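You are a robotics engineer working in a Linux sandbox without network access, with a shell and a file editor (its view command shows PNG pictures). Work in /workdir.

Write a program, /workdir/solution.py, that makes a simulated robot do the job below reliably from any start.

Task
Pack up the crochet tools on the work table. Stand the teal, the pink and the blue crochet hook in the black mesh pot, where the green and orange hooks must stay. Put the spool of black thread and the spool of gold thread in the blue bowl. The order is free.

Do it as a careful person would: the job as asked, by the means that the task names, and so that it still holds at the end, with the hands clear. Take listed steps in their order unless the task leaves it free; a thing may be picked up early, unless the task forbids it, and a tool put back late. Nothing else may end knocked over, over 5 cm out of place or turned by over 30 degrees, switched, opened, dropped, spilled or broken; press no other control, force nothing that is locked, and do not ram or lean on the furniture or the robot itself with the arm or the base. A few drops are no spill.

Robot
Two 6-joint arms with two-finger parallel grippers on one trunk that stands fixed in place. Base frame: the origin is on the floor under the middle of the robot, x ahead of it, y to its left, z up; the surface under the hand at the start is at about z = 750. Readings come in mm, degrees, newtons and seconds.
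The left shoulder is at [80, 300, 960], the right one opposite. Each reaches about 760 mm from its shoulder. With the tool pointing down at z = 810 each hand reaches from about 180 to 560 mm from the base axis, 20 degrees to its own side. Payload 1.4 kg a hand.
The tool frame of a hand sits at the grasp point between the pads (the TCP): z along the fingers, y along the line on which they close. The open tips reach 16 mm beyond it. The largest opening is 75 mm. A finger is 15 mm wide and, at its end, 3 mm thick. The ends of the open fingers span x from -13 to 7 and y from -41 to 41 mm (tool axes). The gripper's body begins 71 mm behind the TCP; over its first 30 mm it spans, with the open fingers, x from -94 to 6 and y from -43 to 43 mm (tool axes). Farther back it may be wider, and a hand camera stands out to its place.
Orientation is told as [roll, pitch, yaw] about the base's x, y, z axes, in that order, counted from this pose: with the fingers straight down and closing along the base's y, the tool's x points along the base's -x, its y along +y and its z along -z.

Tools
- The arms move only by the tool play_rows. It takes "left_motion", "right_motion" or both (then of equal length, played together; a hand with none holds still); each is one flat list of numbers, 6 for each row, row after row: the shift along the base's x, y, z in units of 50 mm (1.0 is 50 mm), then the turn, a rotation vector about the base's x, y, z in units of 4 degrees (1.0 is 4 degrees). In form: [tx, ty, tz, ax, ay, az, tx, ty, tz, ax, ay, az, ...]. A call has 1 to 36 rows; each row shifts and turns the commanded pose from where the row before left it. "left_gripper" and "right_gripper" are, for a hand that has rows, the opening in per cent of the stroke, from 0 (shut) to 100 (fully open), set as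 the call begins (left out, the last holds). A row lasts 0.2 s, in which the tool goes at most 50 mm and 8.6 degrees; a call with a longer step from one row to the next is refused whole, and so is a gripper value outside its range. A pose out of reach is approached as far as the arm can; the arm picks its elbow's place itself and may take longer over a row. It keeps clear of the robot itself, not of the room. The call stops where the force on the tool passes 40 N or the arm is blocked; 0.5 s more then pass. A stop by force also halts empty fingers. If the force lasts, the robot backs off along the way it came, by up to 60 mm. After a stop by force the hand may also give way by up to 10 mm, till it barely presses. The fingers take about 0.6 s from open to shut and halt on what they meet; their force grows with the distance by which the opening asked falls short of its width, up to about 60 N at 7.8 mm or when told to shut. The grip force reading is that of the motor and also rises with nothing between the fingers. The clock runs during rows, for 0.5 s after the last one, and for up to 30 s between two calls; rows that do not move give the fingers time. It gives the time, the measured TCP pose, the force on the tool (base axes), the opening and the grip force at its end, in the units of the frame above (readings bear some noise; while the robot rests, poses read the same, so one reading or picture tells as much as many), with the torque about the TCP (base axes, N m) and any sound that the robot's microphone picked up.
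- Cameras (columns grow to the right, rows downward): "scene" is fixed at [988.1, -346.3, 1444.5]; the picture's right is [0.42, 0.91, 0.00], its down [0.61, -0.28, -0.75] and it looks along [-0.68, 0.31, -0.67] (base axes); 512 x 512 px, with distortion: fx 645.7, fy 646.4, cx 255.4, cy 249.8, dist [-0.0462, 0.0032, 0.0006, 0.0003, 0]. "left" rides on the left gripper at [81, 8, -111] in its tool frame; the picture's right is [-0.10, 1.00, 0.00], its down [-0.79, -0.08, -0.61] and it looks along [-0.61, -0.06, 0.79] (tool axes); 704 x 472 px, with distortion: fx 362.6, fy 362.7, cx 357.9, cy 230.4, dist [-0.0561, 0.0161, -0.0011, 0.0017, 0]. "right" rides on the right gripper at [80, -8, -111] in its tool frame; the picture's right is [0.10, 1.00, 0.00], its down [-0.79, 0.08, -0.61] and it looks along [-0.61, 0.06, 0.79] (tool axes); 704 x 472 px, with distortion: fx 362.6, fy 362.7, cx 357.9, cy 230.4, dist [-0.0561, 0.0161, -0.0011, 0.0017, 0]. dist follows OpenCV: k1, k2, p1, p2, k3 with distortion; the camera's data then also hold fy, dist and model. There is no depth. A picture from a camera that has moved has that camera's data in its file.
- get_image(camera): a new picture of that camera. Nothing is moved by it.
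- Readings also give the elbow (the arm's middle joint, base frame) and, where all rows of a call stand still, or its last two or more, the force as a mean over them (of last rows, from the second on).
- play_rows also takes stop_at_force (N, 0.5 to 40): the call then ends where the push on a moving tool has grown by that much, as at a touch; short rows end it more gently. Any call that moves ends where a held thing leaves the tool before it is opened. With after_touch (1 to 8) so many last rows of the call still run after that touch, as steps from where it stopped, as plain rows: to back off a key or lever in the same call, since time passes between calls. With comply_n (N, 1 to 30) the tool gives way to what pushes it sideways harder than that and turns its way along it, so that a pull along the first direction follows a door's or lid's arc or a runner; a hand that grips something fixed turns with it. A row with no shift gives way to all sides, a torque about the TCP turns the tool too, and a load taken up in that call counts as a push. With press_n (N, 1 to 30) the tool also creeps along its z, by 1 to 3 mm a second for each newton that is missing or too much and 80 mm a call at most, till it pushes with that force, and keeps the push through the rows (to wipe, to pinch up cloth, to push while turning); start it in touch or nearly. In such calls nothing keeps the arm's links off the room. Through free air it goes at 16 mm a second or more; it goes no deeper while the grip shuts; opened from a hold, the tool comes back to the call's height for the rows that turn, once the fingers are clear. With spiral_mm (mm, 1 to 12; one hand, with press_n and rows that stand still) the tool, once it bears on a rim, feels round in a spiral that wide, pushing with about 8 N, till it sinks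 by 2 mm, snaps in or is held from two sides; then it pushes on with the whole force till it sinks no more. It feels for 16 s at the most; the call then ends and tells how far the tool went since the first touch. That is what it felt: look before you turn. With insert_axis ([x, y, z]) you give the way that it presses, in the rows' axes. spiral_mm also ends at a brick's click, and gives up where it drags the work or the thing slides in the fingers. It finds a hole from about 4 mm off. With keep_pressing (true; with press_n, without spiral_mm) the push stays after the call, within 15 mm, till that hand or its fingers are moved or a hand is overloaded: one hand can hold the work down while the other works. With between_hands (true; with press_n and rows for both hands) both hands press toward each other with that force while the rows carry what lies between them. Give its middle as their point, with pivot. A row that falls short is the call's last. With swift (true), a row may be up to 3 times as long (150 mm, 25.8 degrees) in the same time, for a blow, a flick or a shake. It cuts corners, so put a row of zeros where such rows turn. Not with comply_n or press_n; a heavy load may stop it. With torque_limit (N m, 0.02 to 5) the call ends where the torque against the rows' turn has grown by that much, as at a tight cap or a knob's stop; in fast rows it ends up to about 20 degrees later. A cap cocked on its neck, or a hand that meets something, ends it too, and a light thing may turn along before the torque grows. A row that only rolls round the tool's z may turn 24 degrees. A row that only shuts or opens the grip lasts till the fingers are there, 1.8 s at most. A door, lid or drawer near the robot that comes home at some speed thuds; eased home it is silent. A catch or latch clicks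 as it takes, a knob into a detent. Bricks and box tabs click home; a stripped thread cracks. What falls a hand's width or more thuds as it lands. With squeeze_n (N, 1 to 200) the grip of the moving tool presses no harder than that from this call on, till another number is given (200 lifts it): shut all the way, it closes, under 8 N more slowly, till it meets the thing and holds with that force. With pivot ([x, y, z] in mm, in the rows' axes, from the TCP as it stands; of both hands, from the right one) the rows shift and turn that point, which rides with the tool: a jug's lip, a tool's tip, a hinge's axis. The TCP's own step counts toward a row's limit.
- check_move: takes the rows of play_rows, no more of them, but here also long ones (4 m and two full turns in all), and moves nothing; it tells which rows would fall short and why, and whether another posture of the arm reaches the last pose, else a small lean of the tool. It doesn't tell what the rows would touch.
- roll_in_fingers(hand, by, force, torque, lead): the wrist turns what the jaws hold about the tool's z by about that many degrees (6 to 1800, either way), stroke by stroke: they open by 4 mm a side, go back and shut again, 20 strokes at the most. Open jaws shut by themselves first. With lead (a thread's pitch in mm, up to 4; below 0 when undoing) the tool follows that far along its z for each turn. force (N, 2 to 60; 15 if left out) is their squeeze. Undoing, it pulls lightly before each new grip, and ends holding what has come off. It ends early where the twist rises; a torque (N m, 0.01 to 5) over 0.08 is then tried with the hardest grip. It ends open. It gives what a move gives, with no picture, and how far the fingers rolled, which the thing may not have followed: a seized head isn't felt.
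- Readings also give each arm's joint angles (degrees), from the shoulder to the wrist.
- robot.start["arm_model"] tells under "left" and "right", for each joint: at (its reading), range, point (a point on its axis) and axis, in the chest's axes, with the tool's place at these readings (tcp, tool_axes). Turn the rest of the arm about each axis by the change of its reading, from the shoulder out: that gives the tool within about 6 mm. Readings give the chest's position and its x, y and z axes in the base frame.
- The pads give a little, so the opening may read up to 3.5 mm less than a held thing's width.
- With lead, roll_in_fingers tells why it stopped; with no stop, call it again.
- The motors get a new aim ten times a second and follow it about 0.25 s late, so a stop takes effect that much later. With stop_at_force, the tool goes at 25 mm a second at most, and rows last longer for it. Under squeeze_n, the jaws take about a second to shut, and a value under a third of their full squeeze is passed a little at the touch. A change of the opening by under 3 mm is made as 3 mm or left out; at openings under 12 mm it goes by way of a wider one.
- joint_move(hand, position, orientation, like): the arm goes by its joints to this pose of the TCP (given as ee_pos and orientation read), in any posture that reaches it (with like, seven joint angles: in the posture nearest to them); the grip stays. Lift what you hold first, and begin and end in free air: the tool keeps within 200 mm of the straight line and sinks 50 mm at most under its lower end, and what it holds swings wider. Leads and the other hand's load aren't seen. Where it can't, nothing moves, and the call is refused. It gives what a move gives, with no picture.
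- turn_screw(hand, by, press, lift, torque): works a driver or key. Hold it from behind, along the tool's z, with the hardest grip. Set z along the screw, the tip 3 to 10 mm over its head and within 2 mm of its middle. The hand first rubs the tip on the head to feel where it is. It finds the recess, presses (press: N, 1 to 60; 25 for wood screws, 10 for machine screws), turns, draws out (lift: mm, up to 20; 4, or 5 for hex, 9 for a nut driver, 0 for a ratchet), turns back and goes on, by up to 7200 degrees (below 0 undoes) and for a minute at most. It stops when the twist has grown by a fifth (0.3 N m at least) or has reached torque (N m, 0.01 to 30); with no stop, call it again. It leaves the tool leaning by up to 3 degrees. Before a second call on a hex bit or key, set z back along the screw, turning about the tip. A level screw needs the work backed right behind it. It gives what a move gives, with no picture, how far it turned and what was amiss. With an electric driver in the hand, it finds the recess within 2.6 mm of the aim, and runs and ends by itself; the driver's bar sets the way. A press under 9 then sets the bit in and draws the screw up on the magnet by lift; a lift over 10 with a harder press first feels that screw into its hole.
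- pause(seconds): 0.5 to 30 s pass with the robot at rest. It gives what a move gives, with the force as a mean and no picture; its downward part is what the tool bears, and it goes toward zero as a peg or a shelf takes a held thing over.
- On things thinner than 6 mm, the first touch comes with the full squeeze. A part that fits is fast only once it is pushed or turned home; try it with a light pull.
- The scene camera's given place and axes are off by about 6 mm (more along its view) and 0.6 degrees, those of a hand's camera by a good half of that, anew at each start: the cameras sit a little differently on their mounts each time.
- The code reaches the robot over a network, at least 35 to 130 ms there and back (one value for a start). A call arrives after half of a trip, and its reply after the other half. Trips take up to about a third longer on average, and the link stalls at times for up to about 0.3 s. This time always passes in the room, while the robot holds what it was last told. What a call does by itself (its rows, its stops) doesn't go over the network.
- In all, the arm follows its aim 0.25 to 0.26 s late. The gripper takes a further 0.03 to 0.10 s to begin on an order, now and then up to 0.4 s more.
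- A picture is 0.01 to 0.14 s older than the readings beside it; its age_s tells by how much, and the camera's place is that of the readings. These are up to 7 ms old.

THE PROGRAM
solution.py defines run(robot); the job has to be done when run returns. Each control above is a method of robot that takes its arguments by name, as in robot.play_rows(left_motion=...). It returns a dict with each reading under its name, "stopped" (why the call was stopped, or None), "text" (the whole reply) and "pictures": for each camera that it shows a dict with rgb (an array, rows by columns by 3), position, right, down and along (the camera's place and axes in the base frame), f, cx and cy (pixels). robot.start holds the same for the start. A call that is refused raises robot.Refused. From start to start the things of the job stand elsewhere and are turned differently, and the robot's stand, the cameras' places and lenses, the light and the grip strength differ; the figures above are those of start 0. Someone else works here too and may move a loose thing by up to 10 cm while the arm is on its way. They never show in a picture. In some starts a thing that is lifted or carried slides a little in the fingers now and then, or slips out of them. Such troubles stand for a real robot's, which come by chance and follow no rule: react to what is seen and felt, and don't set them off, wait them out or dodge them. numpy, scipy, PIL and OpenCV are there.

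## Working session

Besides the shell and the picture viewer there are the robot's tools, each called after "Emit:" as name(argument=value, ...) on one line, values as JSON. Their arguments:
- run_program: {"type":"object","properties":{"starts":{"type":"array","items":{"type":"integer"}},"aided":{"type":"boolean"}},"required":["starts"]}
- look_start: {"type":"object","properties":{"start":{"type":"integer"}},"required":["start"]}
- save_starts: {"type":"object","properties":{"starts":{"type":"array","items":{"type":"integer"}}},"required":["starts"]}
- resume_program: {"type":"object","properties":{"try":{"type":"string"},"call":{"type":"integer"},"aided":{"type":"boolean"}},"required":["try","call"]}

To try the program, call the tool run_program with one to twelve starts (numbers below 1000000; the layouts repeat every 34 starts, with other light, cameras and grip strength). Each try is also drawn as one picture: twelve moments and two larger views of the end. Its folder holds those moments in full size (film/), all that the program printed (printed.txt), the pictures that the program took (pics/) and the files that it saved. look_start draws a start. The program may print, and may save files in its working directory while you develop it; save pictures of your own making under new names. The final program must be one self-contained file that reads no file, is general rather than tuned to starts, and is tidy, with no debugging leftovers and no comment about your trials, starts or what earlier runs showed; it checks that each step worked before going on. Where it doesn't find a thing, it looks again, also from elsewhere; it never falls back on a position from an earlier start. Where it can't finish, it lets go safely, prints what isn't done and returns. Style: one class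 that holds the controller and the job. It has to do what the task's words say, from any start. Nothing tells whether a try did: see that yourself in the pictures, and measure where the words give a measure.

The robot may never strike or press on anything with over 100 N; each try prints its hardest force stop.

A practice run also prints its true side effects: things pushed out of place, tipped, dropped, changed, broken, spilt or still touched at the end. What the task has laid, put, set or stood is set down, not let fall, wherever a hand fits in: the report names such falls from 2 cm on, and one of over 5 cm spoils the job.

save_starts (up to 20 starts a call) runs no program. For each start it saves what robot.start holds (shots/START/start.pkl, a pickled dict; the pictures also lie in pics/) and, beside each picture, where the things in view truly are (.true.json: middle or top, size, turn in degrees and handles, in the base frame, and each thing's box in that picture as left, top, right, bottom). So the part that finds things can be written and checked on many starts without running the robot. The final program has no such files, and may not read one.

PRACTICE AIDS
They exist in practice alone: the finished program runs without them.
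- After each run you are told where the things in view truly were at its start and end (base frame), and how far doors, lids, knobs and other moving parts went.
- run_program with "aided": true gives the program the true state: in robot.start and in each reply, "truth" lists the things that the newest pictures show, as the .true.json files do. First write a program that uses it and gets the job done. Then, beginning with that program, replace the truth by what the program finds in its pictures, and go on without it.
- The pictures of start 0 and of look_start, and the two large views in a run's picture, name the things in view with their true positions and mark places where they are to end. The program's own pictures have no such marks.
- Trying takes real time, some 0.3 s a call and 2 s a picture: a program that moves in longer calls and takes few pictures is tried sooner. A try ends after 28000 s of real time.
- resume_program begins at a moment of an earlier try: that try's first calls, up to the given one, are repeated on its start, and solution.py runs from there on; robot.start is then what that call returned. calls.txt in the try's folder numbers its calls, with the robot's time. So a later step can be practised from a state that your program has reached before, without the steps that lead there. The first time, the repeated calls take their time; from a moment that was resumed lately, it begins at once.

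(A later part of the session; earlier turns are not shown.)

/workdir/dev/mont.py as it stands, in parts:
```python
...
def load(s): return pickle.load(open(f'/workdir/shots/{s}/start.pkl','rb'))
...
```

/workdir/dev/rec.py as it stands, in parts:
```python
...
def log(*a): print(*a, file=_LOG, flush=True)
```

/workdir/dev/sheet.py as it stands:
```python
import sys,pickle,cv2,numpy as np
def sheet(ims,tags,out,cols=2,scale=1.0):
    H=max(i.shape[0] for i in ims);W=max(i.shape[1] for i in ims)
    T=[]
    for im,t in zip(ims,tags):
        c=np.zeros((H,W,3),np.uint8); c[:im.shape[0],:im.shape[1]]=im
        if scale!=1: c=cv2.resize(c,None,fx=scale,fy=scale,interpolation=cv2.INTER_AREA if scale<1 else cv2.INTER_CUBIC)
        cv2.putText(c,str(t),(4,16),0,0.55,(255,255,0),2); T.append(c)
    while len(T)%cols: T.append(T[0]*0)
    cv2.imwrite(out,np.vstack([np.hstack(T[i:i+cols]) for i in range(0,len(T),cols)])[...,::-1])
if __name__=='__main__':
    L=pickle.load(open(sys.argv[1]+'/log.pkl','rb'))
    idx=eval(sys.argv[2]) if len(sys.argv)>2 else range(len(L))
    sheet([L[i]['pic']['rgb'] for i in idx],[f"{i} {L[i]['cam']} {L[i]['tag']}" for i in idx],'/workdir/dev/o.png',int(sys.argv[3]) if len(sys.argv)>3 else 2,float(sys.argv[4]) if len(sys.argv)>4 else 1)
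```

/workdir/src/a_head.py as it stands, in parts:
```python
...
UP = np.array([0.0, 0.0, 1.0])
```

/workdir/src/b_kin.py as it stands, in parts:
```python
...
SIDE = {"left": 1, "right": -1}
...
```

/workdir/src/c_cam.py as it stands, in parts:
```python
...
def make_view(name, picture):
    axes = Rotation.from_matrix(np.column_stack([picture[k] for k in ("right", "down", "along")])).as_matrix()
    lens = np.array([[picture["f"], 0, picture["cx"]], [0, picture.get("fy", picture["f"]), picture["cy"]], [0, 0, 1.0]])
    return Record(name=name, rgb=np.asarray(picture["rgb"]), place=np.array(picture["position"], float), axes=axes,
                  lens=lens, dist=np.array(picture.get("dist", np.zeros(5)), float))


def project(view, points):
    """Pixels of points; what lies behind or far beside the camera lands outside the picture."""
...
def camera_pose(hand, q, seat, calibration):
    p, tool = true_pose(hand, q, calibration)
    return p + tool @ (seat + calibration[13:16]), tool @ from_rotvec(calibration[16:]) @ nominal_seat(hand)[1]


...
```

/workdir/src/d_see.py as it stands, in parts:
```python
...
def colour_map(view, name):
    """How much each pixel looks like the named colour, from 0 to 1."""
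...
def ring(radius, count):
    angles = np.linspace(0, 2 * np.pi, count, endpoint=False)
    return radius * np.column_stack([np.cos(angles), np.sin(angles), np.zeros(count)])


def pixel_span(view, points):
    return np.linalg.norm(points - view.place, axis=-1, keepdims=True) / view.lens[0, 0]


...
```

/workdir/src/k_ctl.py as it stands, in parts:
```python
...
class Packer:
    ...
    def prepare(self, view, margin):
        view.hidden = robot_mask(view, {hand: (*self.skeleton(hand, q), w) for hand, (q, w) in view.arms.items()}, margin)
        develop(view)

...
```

```bash
cd /workdir && grep -n -A24 '^\[31\] take_spool' runs/011_start7/log.txt | cut -c1-200; grep -n -A18 '^\[31\] take_spool' runs/011_start31/log.txt | cut -c1-200; cat > dev/pic.py <<'EOF'
# pic.py RUN idx,idx,... [cols] [scale] : contact sheet of the program's photos
from core import *
from sheet import sheet
def photos(d):
    return sorted((f for f in glob.glob(d+'/pics/*.png') if not os.path.basename(f).startswith('000_')),key=lambda f:int(os.path.basename(f).split('_')[0]))
if __name__=='__main__':
    ims=[];tags=[]
    for spec in sys.argv[1].split('+'):
        d,idx=spec.split(':'); F=photos('/workdir/runs/'+d)
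        for i in map(int,idx.split(',')): ims.append(cv2.imread(F[i])[...,::-1]); tags.append(f'{d} #{i}')
    sheet(ims,tags,'/workdir/dev/o.png',int(sys.argv[2]) if len(sys.argv)>2 else 2,float(sys.argv[3]) if len(sys.argv)>3 else 1)
EOF
cd dev && python pic.py 011_start7:13,14+011_start31:13,14
```

```text
13:[31] take_spool black
14- plan_spool_pick left black -> None
15- plan_spool_pick right black -> <right p[753.,-36.6,805.1] hd17 pit70 yt30 c11.8 opening=46.00>
16- plan_spool_drop right black [39.6,-27.9,28.2,-5.,0.,9.] [-0.4,-0.1,0.9,0.4,0.9,0.3,-0.8,0.5,-0.3] -> <right p[564.4,-112.8,808.6] hd20 pit63 yt0 c10.4 ends=[580.6,-136.5,760.5,574.,-109.3,808.9]>
17- [31] approach black <right p[753.,-36.6,805.1] hd17 pit70 yt30 c17.0 opening=46.00>
18-  [32] set_opening right 60 -> at[328.9,-338.4,983.1] err[-1.1,1.6,-1.9] rot0.7 w60.0 g0 F[-2.1,-0.3,-0.8]
19-  [33] travel right -> at[753.,-37.,844.2] err[0.,-0.4,4.2] rot0.4 w60.0 g0 F[-4.6,-0.9,3.]
20-  [34] settle right 3.00 2 -> at[753.7,-35.9,841.1] err[0.7,0.7,1.] rot0.4 w60.0 g0 F[-4.3,-3.1,1.2]
21-  [35] photo #13 right
22-  aim_at_spool black [763.3,-36.3,750.,763.3,-36.3,806.] -> <ends=[762.9,-34.3,748.5,762.9,-34.3,804.5] score=0.67>
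23-  find_hook teal -> None
24-  find_hook pink -> None
25-  find_hook blue -> None
26-  plan_spool_pick right black -> <right p[752.7,-35.3,803.6] hd21 pit70 yt30 c12.4 opening=46.00>
27- approach black <right p[753.,-36.6,805.1] hd17 pit70 yt30 c17.0 opening=46.00> -> <right p[752.7,-35.3,803.6] hd21 pit70 yt30 c12.4 opening=46.00>
28- [35] grasp black <right p[752.7,-35.3,803.6] hd21 pit70 yt30 c12.4 opening=46.00>
29-  [36] set_opening right 46.00 -> at[753.9,-35.6,840.7] err[0.9,1.,0.6] rot0.4 w46.0 g0 F[-8.5,-2.9,2.5]
30-  [37] glide right [752.7,-35.3,815.6] -> at[752.2,-35.7,815.5] err[-0.5,-0.4,-0.1] rot0.2 w46.0 g0 F[-7.2,-2.1,2.6]
31-  [38] glide right [752.7,-35.3,803.6] -> at[752.9,-35.7,804.7] err[0.2,-0.4,1.2] rot0.3 w46.0 g0 F[-5.2,-2.2,1.5]
32-  [39] set_opening right 0 7 -> at[753.4,-36.1,805.1] err[0.7,-0.8,1.6] rot0.4 w0.0 g22 F[-1.5,-0.2,1.3]
33-!!! [39] check_grip: the black spool is not between the fingers
34-[39] recover 
35- [41] set_opening right 46.00 -> at[751.9,-36.7,800.6] err[-0.8,-1.4,-2.9] rot0.0 w45.5 g0 F[-6.9,-1.5,1.5]
36- [43] glide right [752.7,-35.3,873.5] -> at[753.2,-34.8,868.2] err[0.6,0.6,-5.2] rot0.3 w45.5 g0 F[13.7,4.7,-4.1]
37- [44] travel right -> at[331.9,-340.6,983.5] err[2.,-0.6,-1.5] rot0.2 w45.5 g0 F[3.1,0.2,0.9]
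13:[31] take_spool black
14- plan_spool_pick left black -> <left p[767.2,35.,804.8] hd-25 pit70 yt22 c11.2 opening=46.00>
15- plan_spool_pick right black -> None
16- plan_spool_drop left black [43.1,-21.4,28.2,-5.,-0.,9.] [-0.1,0.5,0.9,0.5,0.8,-0.4,-0.9,0.4,-0.3] -> <left p[563.6,-38.9,810.5] hd-34 pit63 yt0 c8.0 ends=[556.2,-59.7,759.3,572.1,-44.6,810.8]>
17- [31] approach black <left p[767.2,35.,804.8] hd-25 pit70 yt22 c15.2 opening=46.00>
18-  [32] set_opening left 60 -> at[330.,341.2,984.7] err[0.,1.2,-0.3] rot0.1 w60.0 g0 F[2.8,0.3,0.8]
19-  [33] travel left -> at[764.6,36.9,826.3] err[-2.6,1.9,-13.4] rot1.4 w60.0 g0 F[-8.3,4.4,0.1]
20-  [35] settle left 3.00 2 -> at[766.6,34.7,838.2] err[-0.6,-0.2,-1.5] rot0.3 w60.0 g0 F[-3.9,2.3,-0.1]
21-  [36] photo #13 left
22-  aim_at_spool black [775.5,28.9,750.,775.5,28.9,806.] -> <ends=[776.6,30.5,749.,776.6,30.5,805.] score=0.64>
23-  find_hook teal -> None
24-  find_hook pink -> None
25-  find_hook blue -> None
26-  plan_spool_pick left black -> <left p[767.9,35.9,803.6] hd-17 pit73 yt30 c12.8 opening=46.00>
27- approach black <left p[767.2,35.,804.8] hd-25 pit70 yt22 c15.2 opening=46.00> -> <left p[767.9,35.9,803.6] hd-17 pit73 yt30 c12.8 opening=46.00>
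28- [36] grasp black <left p[767.9,35.9,803.6] hd-17 pit73 yt30 c12.8 opening=46.00>
29-  [37] set_opening left 46.00 -> at[766.6,34.9,838.1] err[-0.6,-0.,-1.6] rot0.2 w46.1 g0 F[5.6,-1.9,-1.4]
30-  [38] glide left [767.9,35.9,815.6] -> at[769.1,35.7,829.6] err[1.2,-0.2,14.1] rot0.8 w46.1 g0 F[-8.,3.9,2.7]
31-  [40] settle left 2.00 2 -> at[766.5,35.9,810.1] err[-1.4,0.1,-5.4] rot0.6 w46.1 g0 F[-12.3,5.6,3.3]
```

View /workdir/dev/o.png

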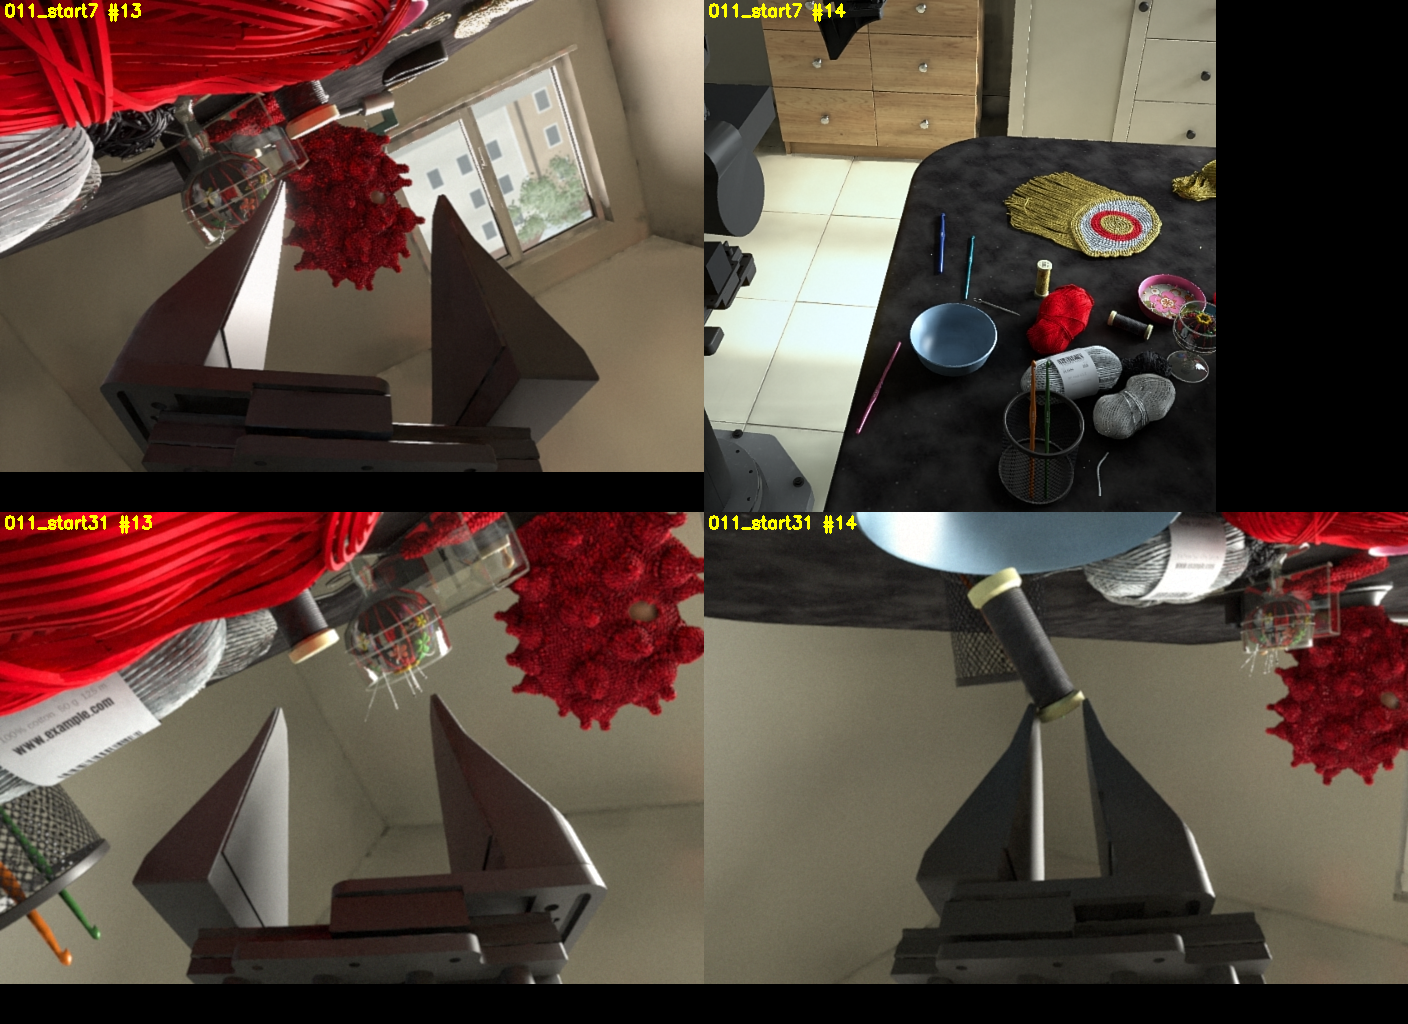

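```bash
cd /workdir && sed -n '/^\[174\] take_hook/,/^\[191\]/p' runs/011_start1/log.txt | cut -c1-175 | grep -v "plan_\|insertion_st"; grep -A60 '^\[218\] take_stock' runs/011_start1/log.txt | grep "identify blue"; echo; sed -n '/^\[224\] take_hook/,/^\[232\] recover/p' runs/011_start7/log.txt | cut -c1-175| grep -v "insertion_st";  grep -A20 '^\[265\] take_stock' runs/011_start7/log.txt | grep "identify blue"; echo; sed -n '/^\[179\] take_hook/,/^\[189\] recover/p' runs/011_start16/log.txt | cut -c1-175| grep -v "insertion_st"; grep "identify pink" runs/011_start16/log.txt
```

```text
[174] take_hook blue
 [174] approach blue <right p[481.9,92.6,767.4] hd90 pit30 yt0 c5.6 opening=28.00 style=[-1.,30.,4.5]>
  [175] travel right -> at[484.6,93.5,841.3] err[2.7,0.9,4.] rot0.6 w75.0 g0 F[-7.5,-6.2,-1.2]
  [177] settle right 3.00 2 -> at[484.3,95.6,842.5] err[2.4,3.,5.1] rot0.7 w75.0 g0 F[-6.6,-6.8,-0.9]
  [178] photo #36 right
  find_hook blue -> <ends=[482.,236.1,753.,482.,87.1,753.] score=0.86 share=1.00>
 approach blue <right p[481.9,92.6,767.4] hd90 pit30 yt0 c5.6 opening=28.00 style=[-1.,30.,4.5]> -> <right p[482.,99.6,767.4] hd90 pit30 yt0 c1.3 opening=28.00 style=[-1.,30.,
 [178] grasp blue <right p[482.,99.6,767.4] hd90 pit30 yt0 c1.3 opening=28.00 style=[-1.,30.,0.]> None
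  [179] set_opening right 28.00 -> at[482.4,95.8,841.7] err[0.6,3.2,4.4] rot0.5 w28.1 g0 F[-1.3,-1.6,0.9]
  [180] glide right [482.,99.6,779.4] -> at[479.2,98.3,781.5] err[-2.7,-1.3,2.2] rot0.7 w28.1 g0 F[-5.3,-5.2,1.2]
  [182] settle right 2.00 2 -> at[478.,96.4,769.2] err[-3.9,-3.2,-10.1] rot1.1 w28.1 g0 F[-5.3,-4.2,-0.5]
  [183] glide right [482.,99.6,765.4] -> at[481.,100.1,767.4] err[-1.,0.5,2.1] rot0.2 w28.1 g0 F[3.,1.8,1.8]
  [184] glide right [482.,99.6,762.4] -> at[480.3,100.,766.7] err[-1.7,0.4,4.4] rot0.2 w28.1 g0 F[0.2,-1.8,2.2]
  [185] set_opening right 0 7 -> at[480.7,100.5,767.] err[-1.3,0.9,4.7] rot0.2 w0.0 g45 F[-4.5,-4.4,2.7]
!!! [185] check_grip: the blue hook is not between the fingers
[185] recover 
 [187] set_opening right 28.00 -> at[481.6,100.2,768.1] err[-0.4,0.6,5.8] rot0.3 w28.1 g0 F[0.8,0.1,0.3]
 [189] glide right [481.9,99.6,832.3] -> at[483.8,102.1,834.2] err[1.9,2.5,1.9] rot0.2 w28.1 g0 F[7.8,5.4,-0.1]
 [190] travel right -> at[329.6,-339.6,985.8] err[-0.3,0.4,0.8] rot0.4 w28.1 g0 F[3.,-0.2,0.4]
[191] survey 

[224] take_hook blue
 plan_hook_pick right blue -> None
 plan_relay blue -> <left p[524.8,132.4,767.4] hd-86 pit30 yt0 c8.3 opening=28.00 style=[-1.,30.,1.]>
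 [224] approach blue <left p[524.8,132.4,767.4] hd-86 pit30 yt0 c8.3 opening=28.00 style=[-1.,30.,1.]>
  [225] travel left -> at[524.5,132.6,837.4] err[-0.2,0.1,0.1] rot0.4 w74.5 g0 F[-6.3,1.5,-0.3]
  [226] photo #59 left
  find_hook blue -> <ends=[532.2,42.6,753.,519.8,191.1,753.] score=0.80 share=0.82>
  plan_hook_pick left blue {(np.float64(-1.0), np.float64(30.0)):0} -> <left p[525.4,123.8,767.4] hd-85 pit30 yt0 c1.0 opening=28.00 style=[-1.,30.,0.]>
 approach blue <left p[524.8,132.4,767.4] hd-86 pit30 yt0 c8.3 opening=28.00 style=[-1.,30.,1.]> -> <left p[525.4,123.8,767.4] hd-85 pit30 yt0 c1.0 opening=28.00 style=[-1.,30
 [226] grasp blue <left p[525.4,123.8,767.4] hd-85 pit30 yt0 c1.0 opening=28.00 style=[-1.,30.,0.]>
  [227] set_opening left 28.00 -> at[527.7,130.8,836.8] err[2.9,-1.6,-0.5] rot0.5 w27.5 g0 F[-3.2,0.8,0.5]
  [228] glide left [525.4,123.8,779.4] -> at[525.8,123.4,781.4] err[0.5,-0.4,2.1] rot0.3 w27.5 g0 F[0.1,0.5,1.]
  [229] settle left 2.00 2 -> at[525.4,123.2,781.] err[0.1,-0.6,1.7] rot0.2 w27.5 g0 F[0.7,1.,1.8]
  [230] glide left [525.4,123.8,765.4] -> at[524.6,122.8,766.2] err[-0.7,-1.,0.9] rot0.3 w27.5 g0 F[-3.,1.2,3.1]
  [231] glide left [525.4,123.8,762.4] -> at[524.7,123.,766.] err[-0.6,-0.8,3.7] rot0.3 w27.5 g0 F[-3.1,0.8,4.8]
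  [232] set_opening left 0 7 -> at[526.3,122.4,766.1] err[1.,-1.4,3.8] rot0.4 w0.0 g6 F[-1.,0.6,3.1]
!!! [232] check_grip: the blue hook is not between the fingers
[232] recover 

[179] take_hook pink
 plan_hook_pick right pink -> <right p[373.6,-40.1,767.5] hd88 pit23 yt0 c3.7 opening=28.00 style=[-1.,23.,2.7]>
 [179] approach pink <right p[373.6,-40.1,767.5] hd88 pit23 yt0 c3.7 opening=28.00 style=[-1.,23.,2.7]>
  [180] travel right -> at[374.,-40.1,838.2] err[0.6,0.1,0.8] rot0.2 w74.5 g0 F[-0.2,-0.3,2.5]
  [181] photo #58 right
  find_hook pink -> <ends=[377.7,112.3,752.2,373.2,-36.6,752.2] score=0.54 share=1.00>
  find_hook blue -> <ends=[456.1,-0.5,753.,458.6,148.5,753.] score=0.34 share=0.35>
park  -> None
[182] take_hook pink
 plan_hook_pick right pink -> <right p[373.6,-22.4,767.5] hd88 pit23 yt0 c3.7 opening=28.00 style=[-1.,23.,2.7]>
 [182] approach pink <right p[373.6,-22.4,767.5] hd88 pit23 yt0 c3.7 opening=28.00 style=[-1.,23.,2.7]>
  [183] travel right -> at[372.9,-22.6,838.] err[-0.5,-0.,0.6] rot0.4 w74.5 g0 F[0.,0.3,1.4]
  [184] photo #59 right
  find_hook pink -> <ends=[372.4,-36.,752.2,376.8,113.,752.2] score=0.48 share=1.00>
  find_hook blue -> <ends=[454.8,-0.1,753.,458.6,148.8,753.] score=0.45 share=0.46>
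  plan_hook_pick right pink {(np.float64(-1.0), np.float64(23.0)):0} -> <right p[372.8,-21.8,767.5] hd88 pit23 yt0 c1.0 opening=28.00 style=[-1.,23.,0.]>
 approach pink <right p[373.6,-22.4,767.5] hd88 pit23 yt0 c3.7 opening=28.00 style=[-1.,23.,2.7]> -> <right p[372.8,-21.8,767.5] hd88 pit23 yt0 c1.0 opening=28.00 style=[-1.,2
 [184] grasp pink <right p[372.8,-21.8,767.5] hd88 pit23 yt0 c1.0 opening=28.00 style=[-1.,23.,0.]> None
  [185] set_opening right 28.00 -> at[372.6,-22.2,836.3] err[-0.8,0.4,-1.1] rot0.3 w28.3 g0 F[0.2,-0.6,1.6]
  [186] glide right [372.8,-21.8,779.5] -> at[372.1,-21.4,780.] err[-0.4,0.5,0.6] rot0.3 w28.3 g0 F[-0.4,0.,1.4]
  [187] glide right [372.8,-21.8,765.5] -> at[372.6,-20.8,766.] err[-0.,1.2,0.6] rot0.3 w28.3 g0 F[0.1,-1.,1.3]
  [188] glide right [372.8,-21.8,762.5] -> at[372.5,-21.,765.2] err[-0.1,1.,2.9] rot0.2 w28.3 g0 F[0.4,-0.3,3.6]
  [189] set_opening right 0 7 -> at[372.2,-20.1,765.3] err[-0.4,1.9,2.9] rot0.3 w0.0 g10 F[0.5,0.1,3.6]
!!! [189] check_grip: the pink hook is not between the fingers
[189] recover 
 identify pink -> [373.3,-55.5,752.2,377.5,93.4,752.2]
 identify pink -> [373.8,-53.9,752.2,377.3,95.1,752.2]
 identify pink -> [377.2,94.7,752.2,373.2,-54.3,752.2]
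 identify pink -> [392.7,178.8,752.2,389.9,29.9,752.2]
 identify pink -> [389.9,31.6,752.2,392.8,180.5,752.2]
 identify pink -> [392.8,179.7,752.2,390.1,30.7,752.2]
 identify pink -> [392.8,178.9,752.2,390.,29.9,752.2]
 identify pink -> [392.7,179.6,752.2,389.9,30.6,752.2]
 identify pink -> [390.1,31.9,750.8,392.7,180.8,749.1]
 identify pink -> [392.3,180.4,748.1,390.1,31.4,749.7]
 identify pink -> [392.8,179.9,752.2,390.2,30.9,752.2]
 identify pink -> [553.7,-217.1,893.8,543.6,-283.2,760.7]
 identify pink -> [552.5,-217.5,892.2,542.6,-282.9,758.7]
```

```bash
cd /workdir && grep "identify blue" runs/011_start1/log.txt; echo; grep "identify blue" runs/011_start7/log.txt | head -5; echo; grep -A7 '^\[2[0-9][0-9]\] take_hook blue' runs/011_start1/log.txt | cut -c1-150 | grep "find_hook blue"; grep "identify teal" runs/011_start16/log.txt | tail -3;  grep "identify gold" runs/011_start16/log.txt; cd dev; python pic.py 011_start1:36+011_start16:58+011_start3:18,32 2 0.9
```

```text
 identify blue -> [480.1,223.7,753.,481.6,74.7,753.]
 identify blue -> [427.6,7.5,753.,430.,156.5,753.]
 identify blue -> [592.1,-126.,894.9,604.8,-177.3,755.5]

 identify blue -> [518.1,195.4,753.,530.6,46.9,753.]
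 identify blue -> [530.1,47.7,753.,518.2,196.2,753.]
 identify blue -> [530.4,47.9,753.,518.3,196.4,753.]
 identify blue -> [584.4,169.4,753.,578.8,20.5,753.]
 identify blue -> [606.1,113.4,753.,500.6,8.2,753.]

  find_hook blue -> <ends=[428.7,18.9,753.,431.3,167.9,753.] score=0.83 share=1.00>
 identify teal -> [551.5,-217.4,883.2,556.5,-300.3,759.5]
 identify teal -> [548.9,-221.6,867.7,626.6,-325.3,794.2]
 identify teal -> [560.3,-295.7,757.,553.9,-214.9,882.]
 identify gold -> [479.4,179.2,750.,479.4,179.2,806.]
 identify gold -> [479.6,179.9,750.,479.6,179.9,806.]
 identify gold -> [479.,179.4,750.,479.,179.4,806.]
 identify gold -> [885.2,336.9,750.,885.2,336.9,806.]
 identify gold -> [885.6,339.1,750.,885.6,339.1,806.]
 identify gold -> [869.,359.1,750.,869.,359.1,806.]
 identify gold -> [885.8,337.4,750.,885.8,337.4,806.]
 identify gold -> [885.,338.3,750.,885.,338.3,806.]
 identify gold -> [868.3,358.8,750.,868.3,358.8,806.]
 identify gold -> [885.,336.9,750.,885.,336.9,806.]
 identify gold -> [884.2,337.7,750.,884.2,337.7,806.]
 identify gold -> [881.5,339.8,750.,881.5,339.8,806.]
 identify gold -> [886.5,334.7,750.,886.5,334.7,806.]
```

View /workdir/dev/o.png

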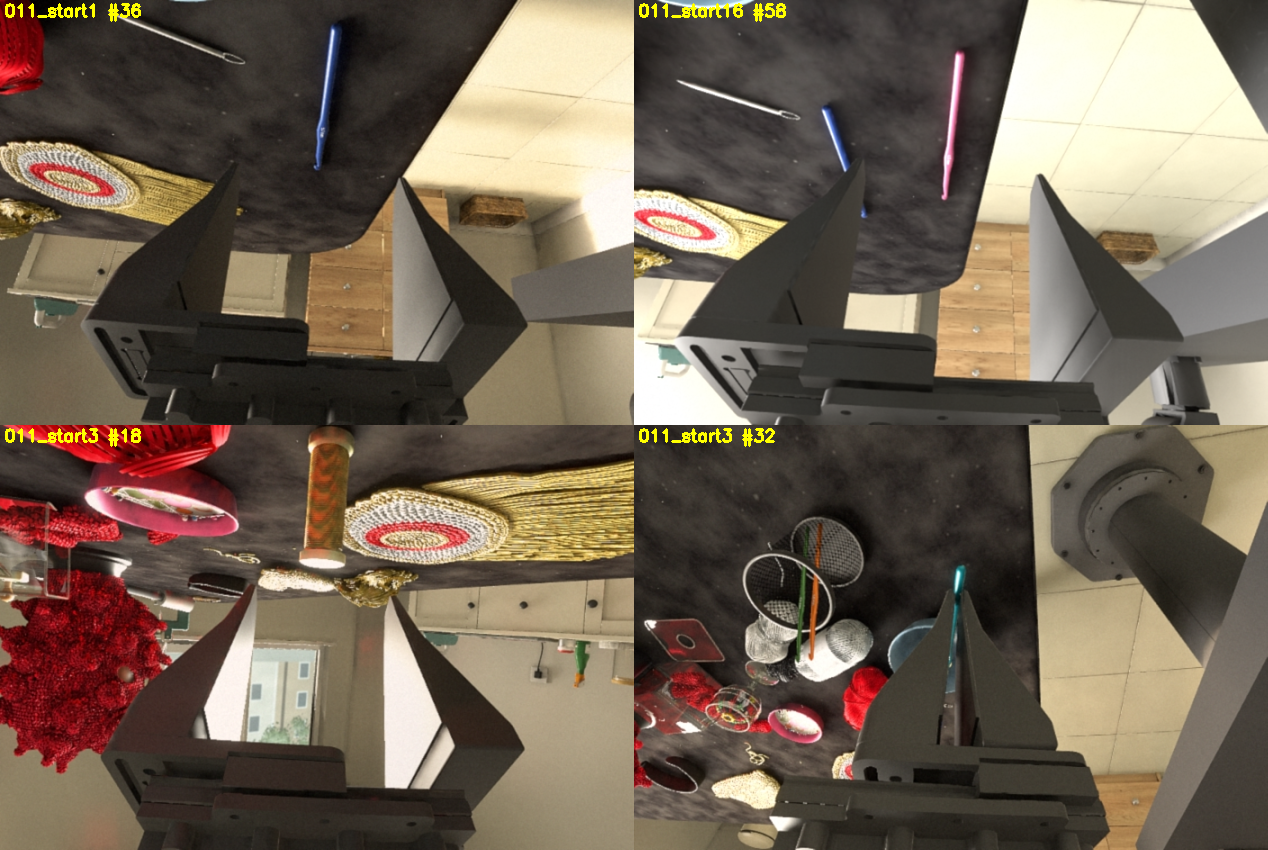

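```bash
cd /workdir && for s in 3 7 31; do grep -B3 '!!!.*check_vessel' runs/011_start$s/log.txt | grep -E "photo|find_" | cut -c1-90 | paste - - | head -4; done;  grep -B5 '!!!.*check_vessel' runs/011_start16/log.txt | grep -E "photo|find_" | cut -c1-90; grep -h "find_pot" runs/011_start{1,16,7,31}/log.txt | sed 's/.*score=//; s/>//' | sort -n | tr '\n' ' '
```

```text
 [87] photo #24 left	 find_pot  -> <centre=[584.4,-272.4,848.] score=0.39>
 [122] photo #38 left	 find_pot  -> <centre=[584.3,-272.3,848.] score=0.39>
 [157] photo #52 left	 find_pot  -> <centre=[584.3,-273.,848.] score=0.38>
 [239] photo #80 left	 find_pot  -> <centre=[585.2,-272.5,848.] score=0.37>
 [334] photo #88 left	 find_pot  -> <centre=[681.8,-272.6,848.] score=0.24>
 [543] photo #158 left	 find_pot  -> <centre=[681.9,-272.5,848.] score=0.24>
 [699] photo #213 left	 find_pot  -> <centre=[680.3,-272.5,848.] score=0.25>
 [735] photo #227 left	 find_pot  -> <centre=[681.5,-272.7,848.] score=0.25>
 [154] photo #32 left	 find_pot  -> <centre=[684.9,-167.7,848.] score=0.15>
 [44] photo #14 left
 [45] photo #15 scene
 find_bowl  -> <centre=[471.1,-156.,796.] score=0.27>
 find_bowl  -> <centre=[479.7,-143.6,796.] score=0.40>
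  [88] photo #31 left
  [89] photo #32 scene
  find_bowl  -> <centre=[472.9,-150.5,796.] score=0.47>
  find_bowl  -> <centre=[479.7,-143.9,796.] score=0.42>
0.07 0.07 0.07 0.07 0.07 0.08 0.08 0.08 0.08 0.08 0.08 0.08 0.08 0.09 0.09 0.15 0.18 0.18 0.20 0.20 0.21 0.21 0.22 0.22 0.22 0.23 0.23 0.23 0.23 0.23 0.24 0.24 0.24 0.24 0.24 0.24 0.24 0.25 0.25 0.25 0.25 0.25 0.25 0.26 0.26 0.26 0.26 0.26 0.26 0.27 0.27 0.28 0.28 0.28 0.28 0.31 0.31 0.32 0.32 0.33 0.33 0.33 0.33 0.34 0.34 0.34 0.34 0.34 0.35 0.35 0.35 0.35 0.35 0.36 0.36 0.36 0.36 0.36 0.36 0.37 0.37 0.37 0.37 0.37 0.38 0.38 0.39 0.39 0.39 0.39 0.39 0.40 0.40 0.40 0.40 0.40 0.41 0.41 0.42 0.42 0.44 0.45 0.45 0.45 0.45 0.46 0.46 0.46 0.46 0.47 0.47 0.47 0.47 0.47 0.48 0.48 0.48 0.48 0.50 
```

```bash
cd /workdir/dev && cat >> core.py <<'EOF'

def run_views(d, idx):
    """(Packer, views) for photos of a run, with the poses that the program had for them."""
    d='/workdir/runs/'+d; start,calls=pickle.load(open(d+'/rec.pkl','rb')); P,cal,seat,H,tab=pickle.load(open(d+'/poses.pkl','rb'))[:5]
    F=sorted((f for f in glob.glob(d+'/pics/*.png') if not os.path.basename(f).startswith('000_')),key=lambda f:int(os.path.basename(f).split('_')[0]))
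    pics=[(c,p) for n,kw,r in calls for c,p in r.get('pictures',{}).items()]
    class R: pass
    R.start=start; m=Packer(R); m.calibration,m.seat,m.heights,m.table=cal,seat,H,tab; views=[]
    scene=next((p[1:3] for p in P[13:] if p[0]=='scene'),None)
    for i in idx:
        c,p=pics[i]; v=make_view(c,dict(p,rgb=cv2.imread(F[i])[...,::-1].copy())); v.arms=P[i][3]; v.index=i
        if c in SIDE: v.q=v.arms[c][0]; v.place,v.axes=camera_pose(c,v.q,seat[c],cal[c])
        elif scene: v.place,v.axes=scene
        m.prepare(v,4); views.append(v)
    j=max(idx[-1],13); m.things,m.bowl,m.pot=P[min(j,len(P)-1)][4:7]
    return m,views
def draw(v,pts,col=(255,255,0),im=None):
    im=v.rgb.copy() if im is None else im
    for u in project(v,np.reshape(pts,(-1,3))): cv2.circle(im,(int(round(u[0])),int(round(u[1]))),1,col,-1)
    return im
EOF
python - <<'EOF'
from core import *
from sheet import sheet
ims=[];tags=[]
for d,i,w in (('011_start3',24,'pot'),('011_start7',88,'pot'),('011_start31',32,'pot'),('011_start16',14,'bowl')):
    m,(v,)=run_views(d,[i]); c=getattr(m,w); r=40 if w=='pot' else 54.5
    im=draw(v,c+ring(r,40)); im=draw(v,c*[1,1,0]+750*UP+ring(r if w=='pot' else 28,30),(255,0,255),im); ims.append(im); tags.append(f'{d} {c} cam {v.place}'); print(c,v.q)
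sheet(ims,tags,'o.png',2,0.9)
EOF
grep -m1 find_bowl ../runs/011_start16/log.txt; grep -m1 find_pot ../runs/011_start3/log.txt
```

```text
[ 575.1 -269.5  848. ] [ 54.7  43.1  46.   48.7 108.3  56.5]
[ 671.5 -274.4  848. ] [ 54.8  47.8  72.   -1.4 110.1  45.3]
[ 674.6 -164.9  848. ] [ 58.3  23.  110.  -10.4 117.8  37.6]
[ 462.  -151.6  796. ] [47.6 56.3 51.1 32.4 85.8 -2.6]
 find_bowl  -> <centre=[462.,-151.6,796.] score=0.43>
 find_pot  -> <centre=[575.1,-269.5,848.] score=0.33>
```

View /workdir/dev/o.png

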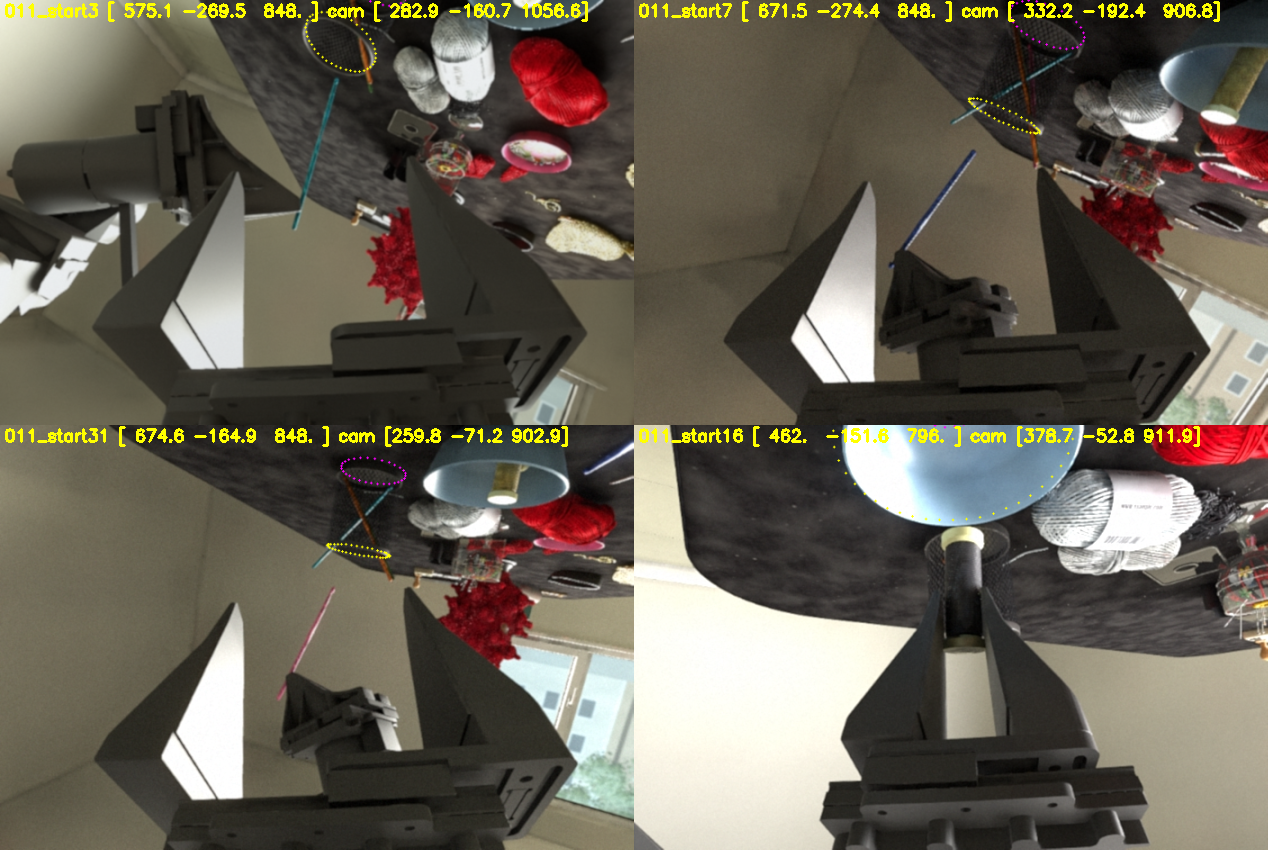

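```bash
cd /workdir/dev && grep -h -A12 "inspect_bowl" ../runs/011_start{1,2,3,7,16,31}/log.txt | grep -E "find_spool" | sed -E 's/ends=\[([^,]*),([^,]*),([^,]*),[^]]*\]/\1,\2,\3/' | cut -c1-70 | paste - - | head -24; python - <<'EOF'
from core import *
from sheet import sheet
import re
ims=[];tags=[]
for d in ('011_start1','011_start3','011_start16','011_start31'):
    L=open(f'/workdir/runs/{d}/log.txt').read()
    idx=[int(x) for x in re.findall(r'inspect_bowl.*?photo #(\d+)',L,flags=re.S)]
    m,vs=run_views(d,[idx[1],idx[1]+1])
    for v in vs:
        u=project(v,m.bowl-10*UP); r=int(75/pixel_span(v,m.bowl)[0])
        for im in (v.rgb,np.dstack([colour_map(v,n) for n in ('gold','white','bowl')])*255):
            ims.append(cv2.resize(cv2.getRectSubPix(im.astype(np.uint8),(2*r,2*r),(float(u[0]),float(u[1]))),(280,280))); tags.append(d[4:]+v.name)
sheet(ims,tags,'o.png',4,1)
EOF
```

```text
  find_spool black [512.5,-27.5,756.1,512.5,-25.,755.4,512.5,-22.5,754	  find_spool black [497.5,-27.5,771.5,497.5,-25.,770.6,497.5,-22.5,769
  find_spool black [512.5,-27.5,756.1,512.5,-25.,755.4,512.5,-22.5,754	  find_spool black [497.5,-27.5,771.5,497.5,-25.,770.6,497.5,-22.5,769
  find_spool gold [512.5,-27.5,756.1,512.5,-25.,755.4,512.5,-22.5,754.	  find_spool gold [497.5,-27.5,771.5,497.5,-25.,770.6,497.5,-22.5,769.
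 find_spool black [512.5,-25.,756.1,512.5,-22.5,755.5,512.5,-20.,755.]	 find_spool black [497.5,-25.,771.7,497.5,-22.5,770.9,497.5,-20.,770.4
 find_spool gold [512.5,-25.,756.1,512.5,-22.5,755.5,512.5,-20.,755.] 	 find_spool gold [497.5,-25.,771.7,497.5,-22.5,770.9,497.5,-20.,770.4]
  find_spool black [475.,-97.5,755.7,475.,-95.,755.4,475.,-92.5,755.3]	  find_spool black [460.,-97.5,771.6,460.,-95.,771.2,460.,-92.5,771.1]
  find_spool black [475.,-97.5,755.7,475.,-95.,755.4,475.,-92.5,755.3]	  find_spool black [460.,-97.5,771.6,460.,-95.,771.2,460.,-92.5,771.1]
  find_spool gold [475.,-97.5,755.7,475.,-95.,755.4,475.,-92.5,755.3] 	  find_spool gold [460.,-97.5,771.6,460.,-95.,771.2,460.,-92.5,771.1] 
  find_spool black [450.,-140.,756.,450.,-137.5,755.7,450.,-135.,755.7	  find_spool black [435.,-137.5,771.9,435.,-135.,771.8,435.,-132.5,772
  find_spool black [450.,-140.,756.,450.,-137.5,755.7,450.,-135.,755.7	  find_spool black [435.,-137.5,771.9,435.,-135.,771.8,435.,-132.5,772
  find_spool gold [450.,-140.,756.,450.,-137.5,755.7,450.,-135.,755.7]	  find_spool gold [435.,-137.5,771.9,435.,-135.,771.8,435.,-132.5,772.
  find_spool gold [540.,-125.,755.7,540.,-122.5,755.2,540.,-120.,754.8	  find_spool gold [525.,-125.,771.2,525.,-122.5,770.4,525.,-120.,769.9
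  find_spool black [440.,-160.,756.2,440.,-157.5,755.6,440.,-155.,755.	  find_spool black [425.,-157.5,771.3,425.,-155.,770.8,425.,-152.5,770
  find_spool gold [440.,-160.,756.2,440.,-157.5,755.6,440.,-155.,755.2	  find_spool gold [425.,-157.5,771.3,425.,-155.,770.8,425.,-152.5,770.
 find_spool black [437.5,-157.5,756.,437.5,-155.,755.6,437.5,-152.5,75	 find_spool black [422.5,-155.,771.6,422.5,-152.5,771.4,422.5,-150.,77
  find_spool black [537.5,-45.,755.8,537.5,-42.5,755.3,537.5,-40.,755.	  find_spool black [522.5,-45.,771.5,522.5,-42.5,771.,522.5,-40.,770.7
  find_spool black [537.5,-45.,755.8,537.5,-42.5,755.3,537.5,-40.,755.	  find_spool black [522.5,-45.,771.5,522.5,-42.5,771.,522.5,-40.,770.7
  find_spool gold [537.5,-45.,755.8,537.5,-42.5,755.3,537.5,-40.,755.1	  find_spool gold [522.5,-45.,771.5,522.5,-42.5,771.,522.5,-40.,770.7]
```

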